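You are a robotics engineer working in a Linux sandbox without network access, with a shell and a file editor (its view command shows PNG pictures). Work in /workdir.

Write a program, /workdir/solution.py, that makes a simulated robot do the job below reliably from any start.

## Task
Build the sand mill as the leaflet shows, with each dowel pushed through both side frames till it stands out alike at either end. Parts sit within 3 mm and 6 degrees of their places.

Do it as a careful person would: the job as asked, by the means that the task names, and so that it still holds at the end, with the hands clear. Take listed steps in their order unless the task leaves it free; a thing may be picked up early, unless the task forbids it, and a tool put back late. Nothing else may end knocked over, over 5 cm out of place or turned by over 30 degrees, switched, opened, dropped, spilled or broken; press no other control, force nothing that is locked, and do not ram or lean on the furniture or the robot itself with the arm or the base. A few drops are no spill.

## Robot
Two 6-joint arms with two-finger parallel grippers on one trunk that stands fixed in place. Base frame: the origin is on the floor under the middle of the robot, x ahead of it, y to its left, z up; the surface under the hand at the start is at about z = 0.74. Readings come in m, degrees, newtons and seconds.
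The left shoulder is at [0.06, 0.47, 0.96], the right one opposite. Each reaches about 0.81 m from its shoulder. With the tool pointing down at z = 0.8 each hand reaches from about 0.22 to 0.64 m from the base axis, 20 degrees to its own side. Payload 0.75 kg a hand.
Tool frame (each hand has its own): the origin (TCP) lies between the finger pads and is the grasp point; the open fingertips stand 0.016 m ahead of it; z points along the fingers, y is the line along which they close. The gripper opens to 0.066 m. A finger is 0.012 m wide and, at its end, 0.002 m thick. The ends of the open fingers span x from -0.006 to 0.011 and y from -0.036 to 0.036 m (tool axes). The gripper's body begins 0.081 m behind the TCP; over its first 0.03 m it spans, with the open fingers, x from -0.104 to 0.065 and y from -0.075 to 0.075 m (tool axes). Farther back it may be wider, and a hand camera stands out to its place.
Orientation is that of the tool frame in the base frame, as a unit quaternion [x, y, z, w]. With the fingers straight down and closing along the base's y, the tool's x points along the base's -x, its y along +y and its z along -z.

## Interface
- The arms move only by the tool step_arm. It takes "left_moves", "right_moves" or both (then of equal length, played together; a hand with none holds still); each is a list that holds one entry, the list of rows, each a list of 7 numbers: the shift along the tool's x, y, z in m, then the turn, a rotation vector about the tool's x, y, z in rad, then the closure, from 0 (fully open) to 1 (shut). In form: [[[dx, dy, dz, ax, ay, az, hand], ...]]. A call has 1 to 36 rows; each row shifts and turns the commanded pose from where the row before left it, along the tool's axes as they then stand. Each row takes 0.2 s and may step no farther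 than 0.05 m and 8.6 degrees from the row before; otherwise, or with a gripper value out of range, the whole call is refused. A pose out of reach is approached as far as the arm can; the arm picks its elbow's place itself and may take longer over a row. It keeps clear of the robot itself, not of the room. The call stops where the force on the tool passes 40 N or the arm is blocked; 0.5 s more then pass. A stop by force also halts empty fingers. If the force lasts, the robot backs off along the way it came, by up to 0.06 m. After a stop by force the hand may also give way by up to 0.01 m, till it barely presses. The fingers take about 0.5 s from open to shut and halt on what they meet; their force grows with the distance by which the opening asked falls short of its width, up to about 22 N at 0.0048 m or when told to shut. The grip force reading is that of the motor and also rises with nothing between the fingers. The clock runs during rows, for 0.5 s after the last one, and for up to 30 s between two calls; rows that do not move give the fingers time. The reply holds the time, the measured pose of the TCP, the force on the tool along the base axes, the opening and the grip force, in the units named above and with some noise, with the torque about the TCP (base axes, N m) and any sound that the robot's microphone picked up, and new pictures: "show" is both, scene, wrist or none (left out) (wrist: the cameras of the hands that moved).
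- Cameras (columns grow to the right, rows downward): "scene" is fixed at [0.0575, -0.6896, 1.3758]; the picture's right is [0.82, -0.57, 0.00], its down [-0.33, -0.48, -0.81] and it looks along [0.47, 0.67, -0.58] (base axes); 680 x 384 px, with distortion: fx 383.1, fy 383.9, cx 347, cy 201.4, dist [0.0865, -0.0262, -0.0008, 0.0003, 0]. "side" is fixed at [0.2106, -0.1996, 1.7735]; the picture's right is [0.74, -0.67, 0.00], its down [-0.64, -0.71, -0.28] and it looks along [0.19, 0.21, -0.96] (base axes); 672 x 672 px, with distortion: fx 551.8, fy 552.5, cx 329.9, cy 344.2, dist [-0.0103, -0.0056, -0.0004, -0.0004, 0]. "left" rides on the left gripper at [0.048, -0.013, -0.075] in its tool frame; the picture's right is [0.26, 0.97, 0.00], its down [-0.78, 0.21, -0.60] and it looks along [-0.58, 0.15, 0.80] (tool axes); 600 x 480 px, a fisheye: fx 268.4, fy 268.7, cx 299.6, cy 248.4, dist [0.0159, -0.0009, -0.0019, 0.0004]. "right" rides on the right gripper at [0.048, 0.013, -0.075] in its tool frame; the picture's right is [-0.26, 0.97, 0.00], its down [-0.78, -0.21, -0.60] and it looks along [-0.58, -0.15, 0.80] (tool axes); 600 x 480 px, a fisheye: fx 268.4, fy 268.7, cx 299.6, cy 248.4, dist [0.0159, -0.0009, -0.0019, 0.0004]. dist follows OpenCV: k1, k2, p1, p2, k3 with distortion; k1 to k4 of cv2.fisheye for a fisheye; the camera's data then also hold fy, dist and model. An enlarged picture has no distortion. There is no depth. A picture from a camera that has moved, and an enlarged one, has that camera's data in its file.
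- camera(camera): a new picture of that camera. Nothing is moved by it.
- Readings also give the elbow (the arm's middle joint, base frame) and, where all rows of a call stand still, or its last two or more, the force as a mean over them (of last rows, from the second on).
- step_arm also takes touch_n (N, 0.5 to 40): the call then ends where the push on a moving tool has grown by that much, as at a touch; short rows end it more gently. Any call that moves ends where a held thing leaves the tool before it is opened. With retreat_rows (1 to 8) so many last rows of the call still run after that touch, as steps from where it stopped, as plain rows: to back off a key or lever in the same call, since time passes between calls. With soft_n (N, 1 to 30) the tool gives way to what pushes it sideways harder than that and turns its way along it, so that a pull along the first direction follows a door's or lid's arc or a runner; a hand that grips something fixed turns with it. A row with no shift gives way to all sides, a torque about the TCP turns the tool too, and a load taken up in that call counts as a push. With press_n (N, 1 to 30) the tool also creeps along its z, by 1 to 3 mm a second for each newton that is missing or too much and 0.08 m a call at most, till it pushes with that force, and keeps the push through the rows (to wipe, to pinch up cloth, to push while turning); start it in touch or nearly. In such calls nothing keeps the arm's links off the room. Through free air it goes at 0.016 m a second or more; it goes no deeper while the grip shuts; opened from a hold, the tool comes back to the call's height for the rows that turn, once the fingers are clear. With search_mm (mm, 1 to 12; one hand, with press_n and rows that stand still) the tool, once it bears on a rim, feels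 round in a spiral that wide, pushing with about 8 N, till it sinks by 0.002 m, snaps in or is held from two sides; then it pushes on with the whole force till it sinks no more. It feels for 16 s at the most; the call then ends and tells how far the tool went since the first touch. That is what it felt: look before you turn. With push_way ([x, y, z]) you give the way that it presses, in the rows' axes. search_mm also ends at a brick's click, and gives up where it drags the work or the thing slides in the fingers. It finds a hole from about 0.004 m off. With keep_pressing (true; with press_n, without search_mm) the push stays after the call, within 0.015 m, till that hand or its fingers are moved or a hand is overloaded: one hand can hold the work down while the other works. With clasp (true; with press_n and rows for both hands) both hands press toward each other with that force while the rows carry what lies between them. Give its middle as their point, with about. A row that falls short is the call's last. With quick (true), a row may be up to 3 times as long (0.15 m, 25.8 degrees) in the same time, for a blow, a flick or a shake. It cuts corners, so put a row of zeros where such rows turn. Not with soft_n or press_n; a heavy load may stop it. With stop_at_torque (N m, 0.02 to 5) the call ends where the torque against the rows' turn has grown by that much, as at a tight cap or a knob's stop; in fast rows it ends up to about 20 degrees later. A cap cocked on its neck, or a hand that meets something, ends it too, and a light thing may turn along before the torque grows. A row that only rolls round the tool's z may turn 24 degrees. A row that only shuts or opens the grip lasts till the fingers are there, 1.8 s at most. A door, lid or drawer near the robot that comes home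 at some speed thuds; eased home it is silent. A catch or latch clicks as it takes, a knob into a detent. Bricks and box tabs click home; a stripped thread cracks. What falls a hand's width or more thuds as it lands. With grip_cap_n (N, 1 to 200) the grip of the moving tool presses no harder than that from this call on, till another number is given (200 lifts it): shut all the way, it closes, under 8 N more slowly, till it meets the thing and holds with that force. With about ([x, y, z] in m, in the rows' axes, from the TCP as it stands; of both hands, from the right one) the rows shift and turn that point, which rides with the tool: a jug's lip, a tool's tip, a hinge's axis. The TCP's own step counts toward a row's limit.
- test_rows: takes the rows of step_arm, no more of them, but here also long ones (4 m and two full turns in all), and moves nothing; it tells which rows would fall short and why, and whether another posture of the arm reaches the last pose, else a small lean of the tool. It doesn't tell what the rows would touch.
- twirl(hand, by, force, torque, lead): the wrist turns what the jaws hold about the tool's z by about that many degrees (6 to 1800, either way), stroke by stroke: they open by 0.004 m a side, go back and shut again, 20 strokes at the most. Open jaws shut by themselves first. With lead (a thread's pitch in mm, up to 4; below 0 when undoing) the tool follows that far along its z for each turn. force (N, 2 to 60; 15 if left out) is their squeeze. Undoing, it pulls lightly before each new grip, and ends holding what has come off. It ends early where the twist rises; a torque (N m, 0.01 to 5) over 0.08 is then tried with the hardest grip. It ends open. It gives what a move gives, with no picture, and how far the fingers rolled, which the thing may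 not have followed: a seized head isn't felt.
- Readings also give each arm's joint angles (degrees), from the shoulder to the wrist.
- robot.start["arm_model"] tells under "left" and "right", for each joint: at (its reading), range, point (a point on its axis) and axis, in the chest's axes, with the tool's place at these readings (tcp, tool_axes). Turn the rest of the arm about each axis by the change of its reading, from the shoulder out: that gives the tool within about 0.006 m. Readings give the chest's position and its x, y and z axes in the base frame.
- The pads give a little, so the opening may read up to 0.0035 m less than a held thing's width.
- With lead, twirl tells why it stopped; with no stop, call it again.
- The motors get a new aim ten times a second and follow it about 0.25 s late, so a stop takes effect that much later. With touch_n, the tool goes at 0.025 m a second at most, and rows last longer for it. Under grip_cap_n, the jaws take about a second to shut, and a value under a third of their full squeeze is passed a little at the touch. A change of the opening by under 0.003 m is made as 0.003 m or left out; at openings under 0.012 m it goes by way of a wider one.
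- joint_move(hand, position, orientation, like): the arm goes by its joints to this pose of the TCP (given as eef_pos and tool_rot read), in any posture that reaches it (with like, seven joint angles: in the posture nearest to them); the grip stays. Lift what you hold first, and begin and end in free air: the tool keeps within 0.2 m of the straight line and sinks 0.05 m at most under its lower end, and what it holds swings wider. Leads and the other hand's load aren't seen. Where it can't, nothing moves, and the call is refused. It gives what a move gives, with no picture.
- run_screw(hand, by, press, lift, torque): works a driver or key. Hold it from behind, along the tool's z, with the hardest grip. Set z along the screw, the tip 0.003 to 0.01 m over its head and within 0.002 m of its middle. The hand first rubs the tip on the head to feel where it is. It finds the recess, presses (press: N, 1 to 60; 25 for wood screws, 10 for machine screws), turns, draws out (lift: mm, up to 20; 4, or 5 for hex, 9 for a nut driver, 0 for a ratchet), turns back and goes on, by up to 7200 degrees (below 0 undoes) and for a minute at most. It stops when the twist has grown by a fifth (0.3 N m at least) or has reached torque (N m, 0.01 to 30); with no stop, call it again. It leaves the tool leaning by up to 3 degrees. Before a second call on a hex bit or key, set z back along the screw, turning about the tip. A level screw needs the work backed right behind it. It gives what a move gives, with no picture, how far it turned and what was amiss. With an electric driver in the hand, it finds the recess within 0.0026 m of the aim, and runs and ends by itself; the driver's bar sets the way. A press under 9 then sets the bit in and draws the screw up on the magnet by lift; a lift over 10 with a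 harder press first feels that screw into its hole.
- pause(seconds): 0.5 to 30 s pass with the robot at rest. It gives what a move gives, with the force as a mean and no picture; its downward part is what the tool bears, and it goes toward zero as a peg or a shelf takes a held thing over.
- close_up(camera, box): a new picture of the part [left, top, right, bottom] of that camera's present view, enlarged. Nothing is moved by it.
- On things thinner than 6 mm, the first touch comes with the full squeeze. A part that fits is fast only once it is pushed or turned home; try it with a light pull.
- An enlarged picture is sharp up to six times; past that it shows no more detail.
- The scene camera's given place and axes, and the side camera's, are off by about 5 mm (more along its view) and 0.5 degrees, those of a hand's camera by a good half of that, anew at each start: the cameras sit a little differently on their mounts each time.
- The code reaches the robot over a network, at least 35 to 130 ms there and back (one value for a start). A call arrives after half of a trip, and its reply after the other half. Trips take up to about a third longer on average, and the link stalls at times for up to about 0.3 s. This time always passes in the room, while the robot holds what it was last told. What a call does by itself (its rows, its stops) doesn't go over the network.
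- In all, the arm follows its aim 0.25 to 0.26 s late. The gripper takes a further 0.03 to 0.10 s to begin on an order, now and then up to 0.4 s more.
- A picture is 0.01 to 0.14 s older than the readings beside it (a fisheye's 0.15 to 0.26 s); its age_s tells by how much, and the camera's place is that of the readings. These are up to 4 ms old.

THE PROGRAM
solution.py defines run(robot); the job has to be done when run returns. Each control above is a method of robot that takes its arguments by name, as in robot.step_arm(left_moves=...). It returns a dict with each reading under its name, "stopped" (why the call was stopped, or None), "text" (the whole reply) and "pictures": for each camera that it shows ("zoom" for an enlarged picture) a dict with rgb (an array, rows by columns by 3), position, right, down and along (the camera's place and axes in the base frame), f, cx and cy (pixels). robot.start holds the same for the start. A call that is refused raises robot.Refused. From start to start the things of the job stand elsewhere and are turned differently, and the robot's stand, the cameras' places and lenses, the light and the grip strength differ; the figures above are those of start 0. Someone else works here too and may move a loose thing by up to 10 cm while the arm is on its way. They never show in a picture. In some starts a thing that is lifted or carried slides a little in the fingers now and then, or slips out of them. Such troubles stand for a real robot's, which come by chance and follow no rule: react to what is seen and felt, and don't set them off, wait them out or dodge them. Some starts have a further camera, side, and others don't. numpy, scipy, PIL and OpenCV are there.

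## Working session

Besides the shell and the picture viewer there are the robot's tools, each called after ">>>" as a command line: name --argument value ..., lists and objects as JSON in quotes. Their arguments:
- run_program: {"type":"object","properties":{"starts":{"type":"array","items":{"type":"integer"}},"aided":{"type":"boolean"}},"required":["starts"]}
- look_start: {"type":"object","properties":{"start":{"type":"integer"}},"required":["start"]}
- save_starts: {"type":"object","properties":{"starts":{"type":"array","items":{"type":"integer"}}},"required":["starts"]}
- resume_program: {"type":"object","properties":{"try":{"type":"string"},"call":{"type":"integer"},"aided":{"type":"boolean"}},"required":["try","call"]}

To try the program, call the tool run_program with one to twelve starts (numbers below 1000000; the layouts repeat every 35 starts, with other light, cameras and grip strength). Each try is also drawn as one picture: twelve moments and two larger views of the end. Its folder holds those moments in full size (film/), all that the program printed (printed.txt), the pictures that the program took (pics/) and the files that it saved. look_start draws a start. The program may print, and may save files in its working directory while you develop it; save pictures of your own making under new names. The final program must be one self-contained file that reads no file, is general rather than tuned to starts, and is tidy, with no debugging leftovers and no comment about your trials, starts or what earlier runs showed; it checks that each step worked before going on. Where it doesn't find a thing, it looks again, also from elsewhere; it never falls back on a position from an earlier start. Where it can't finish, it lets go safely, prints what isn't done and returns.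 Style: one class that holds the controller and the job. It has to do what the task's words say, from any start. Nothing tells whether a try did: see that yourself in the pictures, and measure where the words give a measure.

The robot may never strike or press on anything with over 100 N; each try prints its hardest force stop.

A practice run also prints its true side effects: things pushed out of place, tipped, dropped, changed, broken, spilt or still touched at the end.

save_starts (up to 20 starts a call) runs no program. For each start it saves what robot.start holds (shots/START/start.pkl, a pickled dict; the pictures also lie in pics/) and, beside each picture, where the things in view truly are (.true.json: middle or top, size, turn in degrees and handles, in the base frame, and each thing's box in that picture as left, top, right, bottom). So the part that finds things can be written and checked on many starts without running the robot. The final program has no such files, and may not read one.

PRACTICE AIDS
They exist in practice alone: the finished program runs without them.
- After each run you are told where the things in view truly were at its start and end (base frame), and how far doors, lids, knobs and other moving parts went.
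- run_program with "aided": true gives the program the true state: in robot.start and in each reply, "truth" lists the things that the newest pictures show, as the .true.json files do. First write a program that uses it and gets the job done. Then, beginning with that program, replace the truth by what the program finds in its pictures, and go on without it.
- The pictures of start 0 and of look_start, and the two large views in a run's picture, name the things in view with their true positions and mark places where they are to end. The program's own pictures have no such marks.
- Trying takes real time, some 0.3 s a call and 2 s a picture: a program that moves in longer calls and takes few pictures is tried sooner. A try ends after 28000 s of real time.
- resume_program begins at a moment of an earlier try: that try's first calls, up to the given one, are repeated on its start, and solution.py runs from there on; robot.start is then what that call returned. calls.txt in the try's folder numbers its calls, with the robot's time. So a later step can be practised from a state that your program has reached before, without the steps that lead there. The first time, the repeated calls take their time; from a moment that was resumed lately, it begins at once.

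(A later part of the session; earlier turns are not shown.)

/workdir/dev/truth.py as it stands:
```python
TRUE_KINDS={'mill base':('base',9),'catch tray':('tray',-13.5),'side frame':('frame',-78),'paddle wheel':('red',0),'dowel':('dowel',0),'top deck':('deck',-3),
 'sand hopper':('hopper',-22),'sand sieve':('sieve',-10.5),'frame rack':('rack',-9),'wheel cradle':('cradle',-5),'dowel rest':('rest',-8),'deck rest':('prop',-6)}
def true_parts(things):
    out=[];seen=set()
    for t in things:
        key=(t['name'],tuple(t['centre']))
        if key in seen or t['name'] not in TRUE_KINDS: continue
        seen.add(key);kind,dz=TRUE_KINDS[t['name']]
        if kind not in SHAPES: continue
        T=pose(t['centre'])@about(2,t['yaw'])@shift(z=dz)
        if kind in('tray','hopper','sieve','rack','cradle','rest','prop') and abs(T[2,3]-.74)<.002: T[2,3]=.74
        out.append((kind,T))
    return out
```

```bash
cd /workdir; ls; wc -l src/*.py solution.py; cat dev/harness.py; cat dev/x_all.py; cat dev/build.py
```

```text
__pycache__
dev
pics
runs
shots
solution.py
src
src_bak_0700
src_bak_1000
src_bak_1230
start0
tmp
tools_layout.py
tools_overview.py
    93 src/a_head.py
   222 src/b_shapes.py
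   280 src/c_vision.py
   147 src/c_vision2.py
   186 src/d_arm.py
    98 src/d_holds.py
   257 src/e_core.py
   119 src/f_sight.py
   174 src/f_sight2.py
   167 src/g_plan.py
   225 src/h_handle.py
   100 src/h_site.py
   581 src/i_job.py
   149 src/k_run.py
  2818 solution.py
  5616 total
import pickle, os, sys, time, json, traceback
sys.path[:0]=['/workdir','/workdir/dev']
exec(open('/workdir/dev/truth.py').read())
np.set_printoptions(precision=2,suppress=True,linewidth=200)
def mmdeg(T): return np.round(log(T)/np.r_[[MM]*3,[DEG]*3],1)
class Spy:
    def __init__(s,r): s.r=r;s.start=r.start;s.Refused=r.Refused;s.n=0;s.pic=0;s.t=0;s.truth=[]
    known=[];over=False
    def dog(s,truth):
        for x in truth:
            same=[y for y in s.known if y['name']==x['name']];d=[np.abs(np.subtract(x['centre'],y['centre'])).max() for y in same]
            if x['name'] in('leaflet',) or x['centre'][2]>0.95 or (d and min(d)<0.0025): continue
            if WATCH and d and min(d)<0.02: s.known.remove(same[int(np.argmin(d))]);say('  MOVED',x['name'],same[int(np.argmin(d))]['centre'],'->',x['centre'],x.get('tilt'))
            s.known.append(x)
    def __getattr__(s,k):
        f=getattr(s.r,k)
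        def g(**a):
            if s.t>LIMIT and not s.over: s.over=True;raise Failure('dev time limit')
            s.n+=1;out=f(**a);s.t=out.get('t',s.t)
            if out.get('pictures'): s.pic+=1;s.truth=out.get('truth',[])
            if k=='step_arm' and WATCH: s.dog(s.r.camera(camera='scene').get('truth') or [])
            else: s.dog(out.get('truth') or [])
            if k in('step_arm','joint_move'):
                extra=[l for l in out['text'].split('\n') if not l.startswith(('t:','left_','right_','chest','truth','left joints','right joints')) and l.strip()]
                if extra or out['stopped']: say('  TEXT',out['stopped'],' | '.join(extra)[:300])
            return out
        return g
LIMIT=2700
WATCH=os.path.exists('/workdir/tmp/watch')
LOG=open('log.txt','w');SPY=None;MATCHES=[]
def say(*a):
    print(f'[{SPY.n} {SPY.t:.0f}s]',*a,file=LOG,flush=True)
def wrap(name,after=None):
    f=getattr(SandMill,name)
    def g(self,*a,**k):
        say(name,*[x for x in a if isinstance(x,(str,int,np.integer,list))and len(str(x))<60]);t=time.process_time()
        out=f(self,*a,**k)
        if after: after(self,out,*a,**k)
        return out
    setattr(SandMill,name,g)
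def state(self,out,hand,*a,**k):
    say('   ->',hand,'tcp',self.place(hand)[:3,3]/MM,'open %.1f'%self.opening[hand],'F',self.reply[hand+'_ft_force'],'grip',self.reply[hand+'_finger_force'])
for _n in('go','watch','pick','check_hold','let_go','hand_over','fetch','line_up','push_home','nudge','brace','settle','examine','move','seat','axle','pin','put_aside','survey','find','review','recover','withdraw','clear_site','place_base','finish','resume','pull_out','take_up','check_seat','lay_down','empty_hands','step_aside'): wrap(_n)
for _n in('grip','press','limit_grip'): wrap(_n,state)
_trim=SandMill.trim
def trim(self,hand,T,*a,**k):
    d=mmdeg(inv(T)@self.place(hand));_trim(self,hand,T,*a,**k);say('  trim',hand,d,'->',mmdeg(inv(T)@self.place(hand)))
SandMill.trim=trim
_match=SandMill.match
def match(self,picture,name):
    cam=picture['hand']+' camera';guess=inv(self.place(cam))@self.place(name);doubt=self.doubt(name,cam)+MODEL_ERROR
    screens=self.screens(picture['hand'],self.place(cam),but=[name])
    jolt=self.jolt(name);out=_match(self,picture,name);f=self.last_fit
    MATCHES.append(dict(pic=picture['number'],name=name,kind=self.kind[name],guess=guess,doubt=doubt,jolt=jolt,out=out,pose=f and f['pose'],
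        screens=[(next(k for k,v in FORMS.items() if v['solids'] is s),T,m) for s,T,m in screens]))
    say(f"  m{len(MATCHES)-1} p{picture['number']} {picture['hand'][0]}{'' if picture.get('model')=='fisheye' else 'z'} {name}: {out}",*([f"{'WIDE' if f.get('jolted') else ''} sh {f['share']:.2f}/{f['weakest']:.2f} n {f['count']} sur {f.get('surprise',0):.0f}",mmdeg(inv(guess)@f['pose'])] if f else []))
    return out
SandMill.match=match
PICS={}
_develop=SandMill.develop
def develop(self,hand,picture):
    out=_develop(self,hand,picture);out['number']=SPY.pic
    PICS[SPY.pic]={k:v for k,v in picture.items() if k!='rgb'}|{'table':self.table_tone[hand],'hand':hand,'eye':self.place(hand+' camera')}
    return out
SandMill.develop=develop
FORMS=dict(SHAPES,f1=FINGERS[1],f2=FINGERS[-1],pl=PALMS['left'],pr=PALMS['right'],link=LINK)
SERVO=[]
_send=SandMill.send
def send(self,aims,**k):
    before=dict(self.q);_send(self,aims,**k)
    for h,p in aims.items(): SERVO.append(dict(n=SPY.n,hand=h,q0=before[h],q1=self.q[h],aims=backward(p),load=self.held(h),by=[f.name for f in traceback.extract_stack() if f.name in('trim','line','go','press','set_opening','send','play')][0]))
SandMill.send=send
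def save(m,tag):
    pickle.dump(({k:v for k,v in m.__dict__.items() if k not in('robot','last_fit','fitted','lens','reply')}|{'fitted':list(m.fitted)},SPY.n,tag),open(f'state_{tag}.pkl','wb'));say('SAVED',tag)
def start_number(): return int(os.getcwd().split('start')[-1].split('_')[0])
def begin(robot):
    global SPY
    SPY=Spy(robot);SPY.dog(robot.start.get('truth') or [])
    if robot.start['t']>0:
        d,SPY.n,tag=pickle.load(open(open('/workdir/tmp/resume.txt').read().strip(),'rb'))
        m=SandMill.__new__(SandMill);m.__dict__.update(d);m.robot=SPY;m.take(robot.start)
        return m,tag
    return SandMill(SPY),None
def steps(m,tag,todo):
    names=[n for n,_ in todo]
    try:
        for n,f in todo[names.index(tag)+1 if tag else 0:]:
            f();save(m,n)
    except Exception as e:
        print('FAILED',repr(e));say(traceback.format_exc())
    pickle.dump(MATCHES,open('matches.pkl','wb'));pickle.dump(SERVO,open('servo.pkl','wb'))
def truth_init(m):
    import tools_layout
    d=os.getcwd();os.chdir('/workdir');P=true_parts(tools_layout.things(int(d.split('start')[-1].split('_')[0])%35));os.chdir(d);n={}
    for kind,T in P:
        n[kind]=n.get(kind,0)+1
        m.add(kind+(f' {n[kind]}' if kind in('frame','dowel','red') else ''),None,T,spread((1,1,.3),(.3,.3,1)),kind)

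def status(m):
    B=inv(m.place('base'));out=[]
    for n,k in m.kind.items():
        if m.carried_by(m.parent[n],'base'):
            T=B@m.place(n);out.append(f"{n} {np.round(T[:3,3]/MM,1)}"+(f" lean {-np.degrees(T[1,2]):.1f}" if k=='frame' else ''))
    say('STATUS',*out)
    if 'truth' not in m.robot.start: return
    t=m.robot.camera(camera='scene').get('truth') or [];b=[x for x in t if x['name']=='mill base']
    if b:
        Bt=inv(pose(b[0]['centre'])@about(2,b[0]['yaw'])@shift(z=9))
        say('TRUTH',*[f"{x['name'][-5:]} {np.round(apply(Bt,x['centre'])/MM)}"+(f" t{x['tilt']}" if 'frame' in x['name'] else '') for x in t if x is not b[0] and 'tray' not in x['name'] and np.abs(apply(Bt,x['centre'])[:2]).max()<.08])
exec(open('/workdir/dev/harness.py').read())
def dump():
    for n,v in(('matches',MATCHES),('pics',PICS),('servo',SERVO)): pickle.dump(v,open(n+'.pkl','wb'))
def checkpoint(name):
    f=getattr(SandMill,name)
    def g(self,*a,**k):
        try: return f(self,*a,**k)
        finally: save(self,f'{SPY.n}_{name}');dump()
    setattr(SandMill,name,g)
for _n in('survey','place_base','seat','axle','pin','recover'): checkpoint(_n)
def run(robot):
    m,tag=begin(robot)
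    try:
        done=m.build();m.finish()
        print('DONE' if done else 'NOT DONE',list(m.fitted),'t',SPY.t,'calls',SPY.n,'cpu',time.process_time())
    except Exception as e:
        print('FAILED',repr(e));say(traceback.format_exc())
    dump()
"""build.py [extra dev file]: concatenates src/*.py (and an experiment that overrides run) into solution.py"""
import sys,glob
s=''.join(open(f).read() for f in sorted(glob.glob('/workdir/src/*.py')))
for f in sys.argv[1:]: s+='\n\n'+open(f).read()
open('/workdir/solution.py','w').write(s)
compile(s,'solution.py','exec');print(len(s.splitlines()),'lines')
```

```bash
cd /workdir; sed -i 's/^LIMIT=2700/LIMIT=4500/' dev/harness.py; python3 dev/build.py dev/x_all.py; cp -r src src_bak_1300
```

```text
2818 lines
```

>>> run_program --starts '[61,62,63,64,65,66,67,68]' --aided true

```text
start 61: the program ran to its end; ended at 2326 s after 1783 calls; force stops 0; side effects: none; picture: runs/042_start61/film.png
truly, at the start (base frame, m): mill base middle [0.457, 0.046, 0.749], turned 99.0 degrees; catch tray middle [0.271, 0.216, 0.753], turned -100.0 degrees; side frame middle [0.428, 0.337, 0.836], turned -85.0 degrees; side frame middle [0.374, 0.332, 0.836], turned -85.0 degrees; paddle wheel middle [0.3, -0.049, 0.768], turned 137.0 degrees; paddle wheel middle [0.45, -0.139, 0.768], turned -83.0 degrees; dowel middle [0.231, -0.187, 0.755], turned -81.0 degrees; dowel middle [0.237, -0.23, 0.755], turned -81.0 degrees; dowel middle [0.244, -0.274, 0.755], turned -81.0 degrees; dowel middle [0.25, -0.317, 0.755], turned -81.0 degrees; top deck middle [0.449, -0.301, 0.755], turned -95.0 degrees; sand hopper middle [0.209, 0.135, 0.762], turned 13.0 degrees; sand sieve middle [0.295, 0.076, 0.75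], turned 9.0 degrees; wheel cradle middle [0.355, -0.27, 0.745], turned -90.0 degrees; dowel rest middle [0.24, -0.251, 0.748], turned -81.0 degrees; deck rest middle [0.449, -0.301, 0.746], turned -95.0 degrees
truly, at the end (base frame, m): mill base middle [0.291, -0.05, 0.749], turned -14.0 degrees; catch tray middle [0.291, -0.05, 0.759], turned -14.0 degrees; side frame middle [0.284, -0.078, 0.836], turned 166.0 degrees; side frame middle [0.297, -0.025, 0.836], turned 166.0 degrees; paddle wheel middle [0.268, -0.045, 0.807], turned -32.0 degrees; paddle wheel middle [0.45, -0.139, 0.768], turned -83.0 degrees; dowel middle [0.28, 0.012, 0.817], turned 130.0 degrees; dowel middle [0.237, -0.23, 0.755], turned -81.0 degrees; dowel middle [0.244, -0.274, 0.755], turned -81.0 degrees; dowel middle [0.25, -0.317, 0.755], turned -81.0 degrees; top deck middle [0.449, -0.301, 0.755], turned -95.0 degrees; sand hopper middle [0.209, 0.135, 0.762], turned 13.0 degrees; sand sieve middle [0.295, 0.076, 0.75], turned 9.0 degrees; frame rack middle [0.4, 0.335, 0.749], turned -85.0 degrees
Setback: the yellow didn't stay where it was put
Setback: the dowel 4 doesn't go through
Setback: the dowel 4 isn't where it was
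Setback: the dowel 4 doesn't go through
Setback: the dowel 4 doesn't go through
Setback: the dowel 4 doesn't go through
Setback: the dowel 4 doesn't go through
Setback: the dowel 4 doesn't go through
Setback: the dowel 4 doesn't go through
While clearing away: the arm stopped in row 5 (left hand): the held thing left the tool; the commanded pose is now the measured one
While clearing away: the dowel 4 has slipped
NOT DONE ['tray', 'frame 1', 'frame 2', 'dowel 4', 'yellow'] t 2325.8 calls 1783 cpu 176.1790004

start 62: the program ran to its end; ended at 2619 s after 2108 calls; force stops 0; side effects: none; picture: runs/042_start62/film.png
truly, at the start (base frame, m): mill base middle [0.388, 0.041, 0.749], turned -34.0 degrees; catch tray middle [0.58, 0.092, 0.753], turned 115.0 degrees; side frame middle [0.426, 0.378, 0.836], turned -91.0 degrees; side frame middle [0.372, 0.378, 0.836], turned -91.0 degrees; paddle wheel middle [0.568, -0.051, 0.768], turned -156.0 degrees; paddle wheel middle [0.41, -0.369, 0.768], turned 149.0 degrees; dowel middle [0.279, -0.184, 0.755], turned -83.0 degrees; dowel middle [0.284, -0.228, 0.755], turned -83.0 degrees; dowel middle [0.289, -0.272, 0.755], turned -83.0 degrees; dowel middle [0.294, -0.315, 0.755], turned -83.0 degrees; top deck middle [0.529, -0.24, 0.755], turned -96.0 degrees; sand hopper middle [0.3, 0.417, 0.762], turned 86.0 degrees; sand sieve middle [0.357, 0.227, 0.75], turned 121.0 degrees; frame rack middle [0.399, 0.378, 0.749], turned -91.0 degrees; wheel cradle middle [0.405, -0.22, 0.745], turned -90.0 degrees; dowel rest middle [0.287, -0.249, 0.748], turned -83.0 degrees
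truly, at the end (base frame, m): mill base middle [0.338, -0.032, 0.749], turned -2.0 degrees; catch tray middle [0.337, -0.032, 0.759], turned 178.0 degrees; side frame middle [0.337, -0.062, 0.836], turned -2.0 degrees; side frame middle [0.338, -0.01, 0.836], turned -2.0 degrees; paddle wheel middle [0.362, -0.035, 0.807], turned -156.0 degrees; paddle wheel middle [0.41, -0.369, 0.768], turned 149.0 degrees; dowel middle [0.362, 0.026, 0.818], turned 167.0 degrees; dowel middle [0.285, -0.229, 0.755], turned -83.0 degrees; dowel middle [0.29, -0.273, 0.755], turned -83.0 degrees; dowel middle [0.295, -0.316, 0.755], turned -83.0 degrees; top deck middle [0.529, -0.24, 0.755], turned -96.0 degrees; sand hopper middle [0.3, 0.417, 0.762], turned 86.0 degrees; sand sieve middle [0.357, 0.227, 0.75], turned 121.0 degrees
Setback: the base isn't where it was
Setback: the dowel 1 doesn't go through
Setback: the dowel 1 doesn't go through
Setback: the dowel 1 doesn't go through
Setback: the dowel 1 doesn't go through
Setback: the dowel 1 doesn't go through
Setback: the dowel 1 doesn't go through
Setback: the dowel 1 doesn't go through
Setback: the dowel 1 doesn't go through
NOT DONE ['tray', 'frame 1', 'frame 2', 'dowel 1', 'yellow'] t 2619.4 calls 2108 cpu 154.557930337

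start 63: the program ran to its end; ended at 1838 s after 1397 calls; force stops 0; side effects: none; picture: runs/042_start63/film.png
truly, at the start (base frame, m): mill base middle [0.486, 0.05, 0.749], turned -83.0 degrees; catch tray middle [0.287, -0.001, 0.753], turned -66.0 degrees; side frame middle [0.545, 0.275, 0.836], turned -121.0 degrees; side frame middle [0.499, 0.303, 0.836], turned -121.0 degrees; paddle wheel middle [0.384, -0.142, 0.768], turned -3.0 degrees; paddle wheel middle [0.29, -0.114, 0.768], turned -25.0 degrees; dowel middle [0.278, -0.195, 0.755], turned -89.0 degrees; dowel middle [0.279, -0.239, 0.755], turned -89.0 degrees; dowel middle [0.279, -0.283, 0.755], turned -89.0 degrees; dowel middle [0.28, -0.327, 0.755], turned -89.0 degrees; top deck middle [0.52, -0.245, 0.755], turned -98.0 degrees; sand hopper middle [0.378, 0.291, 0.762], turned 73.0 degrees; sand sieve middle [0.273, 0.387, 0.75], turned 41.0 degrees; dowel rest middle [0.279, -0.26, 0.748], turned -89.0 degrees; wheel cradle middle [0.405, -0.27, 0.745], turned -90.0 degrees; frame rack middle [0.522, 0.289, 0.749], turned -121.0 degrees
truly, at the end (base frame, m): mill base middle [0.383, 0.124, 0.749], turned 152.0 degrees; catch tray middle [0.383, 0.123, 0.759], turned 152.0 degrees; side frame middle [0.371, 0.102, 0.836], turned -28.0 degrees; side frame middle [0.395, 0.146, 0.836], turned -28.0 degrees; paddle wheel middle [0.405, 0.114, 0.811], turned -28.0 degrees; paddle wheel middle [0.361, 0.137, 0.851], turned -28.0 degrees; dowel middle [0.404, 0.112, 0.812], turned -28.0 degrees; dowel middle [0.36, 0.136, 0.852], turned 152.0 degrees; dowel middle [0.448, 0.089, 0.909], turned 151.0 degrees; dowel middle [0.318, 0.159, 0.909], turned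 -29.0 degrees; top deck middle [0.383, 0.124, 0.901], turned -28.0 degrees; sand hopper middle [0.371, 0.131, 0.912], turned -160.0 degrees; sand sieve middle [0.37, 0.131, 0.937], turned 32.0 degrees
Setback: the tray doesn't sit in its place
Setback: the frame 1 didn't go in
DONE ['tray', 'frame 2', 'frame 1', 'dowel 4', 'yellow', 'dowel 3', 'red', 'deck', 'dowel 2', 'dowel 1', 'hopper', 'sieve'] t 1837.9 calls 1397 cpu 158.794246734

start 64: the program ran to its end; ended at 701 s after 423 calls; force stops 0; side effects: sand mill dowel is still touched; picture: runs/042_start64/film.png
truly, at the start (base frame, m): mill base middle [0.545, 0.152, 0.749], turned 42.0 degrees; catch tray middle [0.35, 0.253, 0.753], turned 15.0 degrees; side frame middle [0.622, 0.388, 0.836], turned -112.0 degrees; side frame middle [0.572, 0.408, 0.836], turned -112.0 degrees; paddle wheel middle [0.586, -0.009, 0.769], turned 16.0 degrees; paddle wheel middle [0.47, -0.291, 0.768], turned -116.0 degrees; dowel middle [0.344, -0.039, 0.755], turned -94.0 degrees; dowel middle [0.341, -0.083, 0.755], turned -94.0 degrees; dowel middle [0.339, -0.127, 0.755], turned -94.0 degrees; dowel middle [0.336, -0.17, 0.755], turned -94.0 degrees; top deck middle [0.612, -0.182, 0.755], turned -100.0 degrees; sand hopper middle [0.323, 0.368, 0.762], turned -177.0 degrees; sand sieve middle [0.429, 0.359, 0.75], turned -78.0 degrees; dowel rest middle [0.34, -0.104, 0.748], turned -94.0 degrees; wheel cradle middle [0.451, -0.11, 0.745], turned -92.0 degrees; deck rest middle [0.612, -0.182, 0.746], turned -100.0 degrees
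truly, at the end (base frame, m): mill base middle [0.372, 0.106, 0.749], turned 0.0 degrees; catch tray middle [0.372, 0.107, 0.759], turned 180.0 degrees; side frame middle [0.372, 0.081, 0.836], turned 180.0 degrees; side frame middle [0.372, 0.131, 0.836], turned 180.0 degrees; paddle wheel middle [0.593, 0.201, 0.768], turned 0.0 degrees; paddle wheel middle [0.47, -0.291, 0.768], turned -116.0 degrees; dowel middle [0.351, -0.007, 0.809], turned 180.0 degrees; dowel middle [0.341, -0.083, 0.755], turned -94.0 degrees; dowel middle [0.339, -0.127, 0.755], turned -94.0 degrees; dowel middle [0.336, -0.171, 0.755], turned -94.0 degrees; top deck middle [0.612, -0.182, 0.755], turned -100.0 degrees; sand hopper middle [0.323, 0.368, 0.762], turned -177.0 degrees; sand sieve middle [0.429, 0.359, 0.75], turned -78.0 degrees; dowel rest middle [0.34, -0.105, 0.748], turned -94.0 degrees; wheel cradle middle [0.451, -0.11, 0.745], turned -92.0 degrees; deck rest middle [0.612, -0.182, 0.746], turned -100.0 degrees
Setback: the tray didn't go in
Setback: the base isn't where it was
Setback: it found no way there; nothing moved
Setback: it found no way there; nothing moved
Setback: it found no way there; nothing moved
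Setback: it found no way there; nothing moved
Setback: it found no way there; nothing moved
Setback: it found no way there; nothing moved
Setback: it found no way there; nothing moved
Setback: it found no way there; nothing moved
While clearing away: it found no way there; nothing moved
While clearing away: it found no way there; nothing moved
While clearing away: it found no way there; nothing moved
While clearing away: it found no way there; nothing moved
NOT DONE ['tray', 'frame 1', 'frame 2'] t 690.4 calls 423 cpu 120.240159685

start 65: the program ran to its end; ended at 1559 s after 1147 calls; force stops 0; side effects: none; picture: runs/042_start65/film.png
truly, at the start (base frame, m): mill base middle [0.483, 0.105, 0.749], turned 87.0 degrees; catch tray middle [0.335, 0.516, 0.753], turned 98.0 degrees; side frame middle [0.616, 0.377, 0.836], turned -106.0 degrees; side frame middle [0.564, 0.393, 0.836], turned -106.0 degrees; paddle wheel middle [0.591, -0.237, 0.768], turned -1.0 degrees; paddle wheel middle [0.529, -0.064, 0.768], turned -75.0 degrees; dowel middle [0.35, -0.155, 0.755], turned -97.0 degrees; dowel middle [0.345, -0.199, 0.755], turned -97.0 degrees; dowel middle [0.339, -0.242, 0.755], turned -97.0 degrees; dowel middle [0.333, -0.286, 0.755], turned -97.0 degrees; top deck middle [0.688, -0.145, 0.755], turned -82.0 degrees; sand hopper middle [0.403, 0.296, 0.762], turned 148.0 degrees; sand sieve middle [0.448, 0.561, 0.75], turned 140.0 degrees; dowel rest middle [0.342, -0.22, 0.748], turned -97.0 degrees; wheel cradle middle [0.455, -0.17, 0.745], turned -90.0 degrees; frame rack middle [0.59, 0.385, 0.749], turned -106.0 degrees
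truly, at the end (base frame, m): mill base middle [0.367, 0.096, 0.749], turned 1.0 degrees; catch tray middle [0.367, 0.096, 0.759], turned -179.0 degrees; side frame middle [0.368, 0.071, 0.836], turned 1.0 degrees; side frame middle [0.367, 0.121, 0.836], turned 1.0 degrees; paddle wheel middle [0.391, 0.099, 0.811], turned -179.0 degrees; paddle wheel middle [0.341, 0.098, 0.851], turned -179.0 degrees; dowel middle [0.391, 0.097, 0.812], turned -179.0 degrees; dowel middle [0.341, 0.096, 0.852], turned -179.0 degrees; dowel middle [0.441, 0.097, 0.909], turned -179.0 degrees; dowel middle [0.293, 0.095, 0.909], turned -179.0 degrees; top deck middle [0.367, 0.096, 0.901], turned 1.0 degrees; sand hopper middle [0.353, 0.096, 0.912], turned 64.0 degrees; sand sieve middle [0.353, 0.097, 0.937], turned 71.0 degrees
Setback: the deck can't be passed on
Setback: the deck can't be passed on
DONE ['tray', 'frame 1', 'frame 2', 'dowel 1', 'yellow', 'dowel 2', 'red', 'deck', 'dowel 3', 'dowel 4', 'hopper', 'sieve'] t 1558.8 calls 1147 cpu 150.763927216

start 66: the program ran to its end; ended at 3833 s after 2782 calls; force stops 0; side effects: none; picture: runs/042_start66/film.png
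truly, at the start (base frame, m): mill base middle [0.491, 0.161, 0.749], turned -143.0 degrees; catch tray middle [0.263, 0.095, 0.753], turned -74.0 degrees; side frame middle [0.59, 0.427, 0.836], turned -105.0 degrees; side frame middle [0.537, 0.44, 0.836], turned -105.0 degrees; paddle wheel middle [0.602, -0.017, 0.768], turned 177.0 degrees; paddle wheel middle [0.488, -0.265, 0.768], turned 5.0 degrees; dowel middle [0.309, -0.115, 0.755], turned -89.0 degrees; dowel middle [0.31, -0.159, 0.755], turned -89.0 degrees; dowel middle [0.311, -0.203, 0.755], turned -89.0 degrees; dowel middle [0.312, -0.247, 0.755], turned -89.0 degrees; top deck middle [0.499, -0.067, 0.755], turned -93.0 degrees; sand hopper middle [0.274, 0.427, 0.762], turned -31.0 degrees; sand sieve middle [0.327, 0.304, 0.75], turned -16.0 degrees; wheel cradle middle [0.405, -0.12, 0.745], turned -90.0 degrees; dowel rest middle [0.31, -0.18, 0.748], turned -89.0 degrees; deck rest middle [0.499, -0.067, 0.746], turned -93.0 degrees
truly, at the end (base frame, m): mill base middle [0.42, 0.11, 0.749], turned 179.0 degrees; catch tray middle [0.421, 0.11, 0.759], turned 179.0 degrees; side frame middle [0.419, 0.086, 0.836], turned -1.0 degrees; side frame middle [0.421, 0.139, 0.836], turned -1.0 degrees; paddle wheel middle [0.444, 0.11, 0.811], turned -2.0 degrees; paddle wheel middle [0.393, 0.114, 0.846], turned -25.0 degrees; dowel middle [0.444, 0.104, 0.812], turned -1.0 degrees; dowel middle [0.393, 0.056, 0.857], turned 172.0 degrees; dowel middle [0.311, -0.203, 0.755], turned -89.0 degrees; dowel middle [0.312, -0.247, 0.755], turned -89.0 degrees; top deck middle [0.499, -0.067, 0.755], turned -93.0 degrees; sand hopper middle [0.274, 0.427, 0.762], turned -31.0 degrees; sand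 sieve middle [0.327, 0.304, 0.75], turned -16.0 degrees
Setback: the arm stopped in row 16 (right hand): the held thing left the tool; the commanded pose is now the measured one
Setback: the arm stopped in row 7 (right hand): the held thing left the tool; the commanded pose is now the measured one
Setback: the dowel 3 doesn't go through
Setback: the dowel 3 doesn't go through
Setback: the dowel 3 doesn't go through
Setback: the dowel 3 doesn't go through
Setback: the dowel 3 doesn't go through
Setback: the dowel 3 doesn't go through
Setback: the dowel 3 doesn't go through
Setback: the dowel 3 doesn't go through
NOT DONE ['tray', 'frame 1', 'frame 2', 'dowel 4', 'yellow', 'dowel 3', 'red'] t 3832.8 calls 2782 cpu 223.053318068

start 67: the program ran to its end; ended at 2353 s after 1915 calls; force stops 0; side effects: none; picture: runs/042_start67/film.png
truly, at the start (base frame, m): mill base middle [0.409, -0.062, 0.749], turned -18.0 degrees; catch tray middle [0.36, 0.305, 0.753], turned -71.0 degrees; side frame middle [0.507, 0.254, 0.836], turned -95.0 degrees; side frame middle [0.454, 0.258, 0.836], turned -95.0 degrees; paddle wheel middle [0.296, 0.106, 0.768], turned 1.0 degrees; paddle wheel middle [0.35, -0.426, 0.768], turned -95.0 degrees; dowel middle [0.274, -0.222, 0.755], turned -87.0 degrees; dowel middle [0.276, -0.266, 0.755], turned -87.0 degrees; dowel middle [0.278, -0.31, 0.755], turned -87.0 degrees; dowel middle [0.28, -0.354, 0.755], turned -87.0 degrees; top deck middle [0.506, -0.259, 0.755], turned -85.0 degrees; sand hopper middle [0.26, 0.218, 0.762], turned -140.0 degrees; sand sieve middle [0.704, 0.286, 0.75], turned 80.0 degrees; wheel cradle middle [0.405, -0.27, 0.745], turned -90.0 degrees; deck rest middle [0.506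, -0.259, 0.746], turned -85.0 degrees; dowel rest middle [0.277, -0.288, 0.748], turned -87.0 degrees
truly, at the end (base frame, m): mill base middle [0.41, -0.059, 0.749], turned -17.0 degrees; catch tray middle [0.41, -0.059, 0.759], turned -17.0 degrees; side frame middle [0.401, -0.088, 0.836], turned -17.0 degrees; side frame middle [0.417, -0.036, 0.836], turned -17.0 degrees; paddle wheel middle [0.433, -0.068, 0.807], turned 158.0 degrees; paddle wheel middle [0.35, -0.426, 0.768], turned -95.0 degrees; dowel middle [0.449, -0.009, 0.817], turned 99.0 degrees; dowel middle [0.276, -0.267, 0.755], turned -87.0 degrees; dowel middle [0.278, -0.311, 0.755], turned -87.0 degrees; dowel middle [0.28, -0.355, 0.755], turned -87.0 degrees; top deck middle [0.506, -0.259, 0.755], turned -85.0 degrees; sand hopper middle [0.26, 0.218, 0.762], turned -140.0 degrees; sand sieve middle [0.704, 0.286, 0.75], turned 80.0 degrees; frame rack middle [0.479, 0.256, 0.749], turned -94.0 degrees
Setback: the dowel 4 doesn't go through
Setback: the dowel 4 doesn't go through
Setback: the dowel 4 doesn't go through
Setback: the dowel 4 doesn't go through
Setback: the dowel 4 doesn't go through
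Setback: the dowel 4 doesn't go through
Setback: the dowel 4 doesn't go through
Setback: the dowel 4 doesn't go through
While clearing away: the arm stopped in row 5 (left hand): the held thing left the tool; the commanded pose is now the measured one
While clearing away: the dowel 4 has slipped
NOT DONE ['tray', 'frame 1', 'frame 2', 'dowel 4', 'yellow'] t 2353.3 calls 1915 cpu 174.647851259

start 68: the program ran to its end; ended at 1078 s after 684 calls; force stops 0; side effects: none; picture: runs/042_start68/film.png
truly, at the start (base frame, m): mill base middle [0.541, 0.109, 0.749], turned 3.0 degrees; catch tray middle [0.342, 0.062, 0.753], turned -35.0 degrees; side frame middle [0.624, 0.32, 0.836], turned -89.0 degrees; side frame middle [0.57, 0.318, 0.836], turned -89.0 degrees; paddle wheel middle [0.44, -0.258, 0.772], turned 174.0 degrees; paddle wheel middle [0.539, -0.061, 0.768], turned -73.0 degrees; dowel middle [0.322, -0.141, 0.755], turned -82.0 degrees; dowel middle [0.329, -0.185, 0.755], turned -82.0 degrees; dowel middle [0.335, -0.228, 0.755], turned -82.0 degrees; dowel middle [0.341, -0.272, 0.755], turned -82.0 degrees; top deck middle [0.564, -0.223, 0.755], turned -93.0 degrees; sand hopper middle [0.424, 0.415, 0.762], turned 119.0 degrees; sand sieve middle [0.421, -0.046, 0.75], turned 107.0 degrees; frame rack middle [0.597, 0.319, 0.749], turned -89.0 degrees; dowel rest middle [0.331, -0.206, 0.748], turned -82.0 degrees; wheel cradle middle [0.459, -0.258, 0.745], turned -97.0 degrees
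truly, at the end (base frame, m): mill base middle [0.359, 0.081, 0.749], turned -179.0 degrees; catch tray middle [0.36, 0.081, 0.759], turned -179.0 degrees; side frame middle [0.36, 0.056, 0.836], turned 1.0 degrees; side frame middle [0.359, 0.106, 0.836], turned 1.0 degrees; paddle wheel middle [0.383, 0.084, 0.811], turned 1.0 degrees; paddle wheel middle [0.574, 0.003, 0.768], turned -62.0 degrees; dowel middle [0.383, 0.081, 0.812], turned -179.0 degrees; dowel middle [0.347, 0.252, 0.745], turned -90.0 degrees; dowel middle [0.335, -0.23, 0.755], turned -82.0 degrees; dowel middle [0.341, -0.274, 0.755], turned -82.0 degrees; top deck middle [0.564, -0.223, 0.755], turned -93.0 degrees; sand hopper middle [0.424, 0.415, 0.762], turned 119.0 degrees; sand sieve middle [0.421, -0.046, 0.75], turned 107.0 degrees
Setback: the base isn't where it was
Setback: it found no way there; nothing moved
Setback: it found no way there; nothing moved
Setback: it found no way there; nothing moved
Setback: it found no way there; nothing moved
Setback: it found no way there; nothing moved
Setback: it found no way there; nothing moved
Setback: it found no way there; nothing moved
Setback: it found no way there; nothing moved
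NOT DONE ['tray', 'frame 1', 'frame 2', 'dowel 1', 'yellow'] t 1077.8 calls 684 cpu 127.43463836
```

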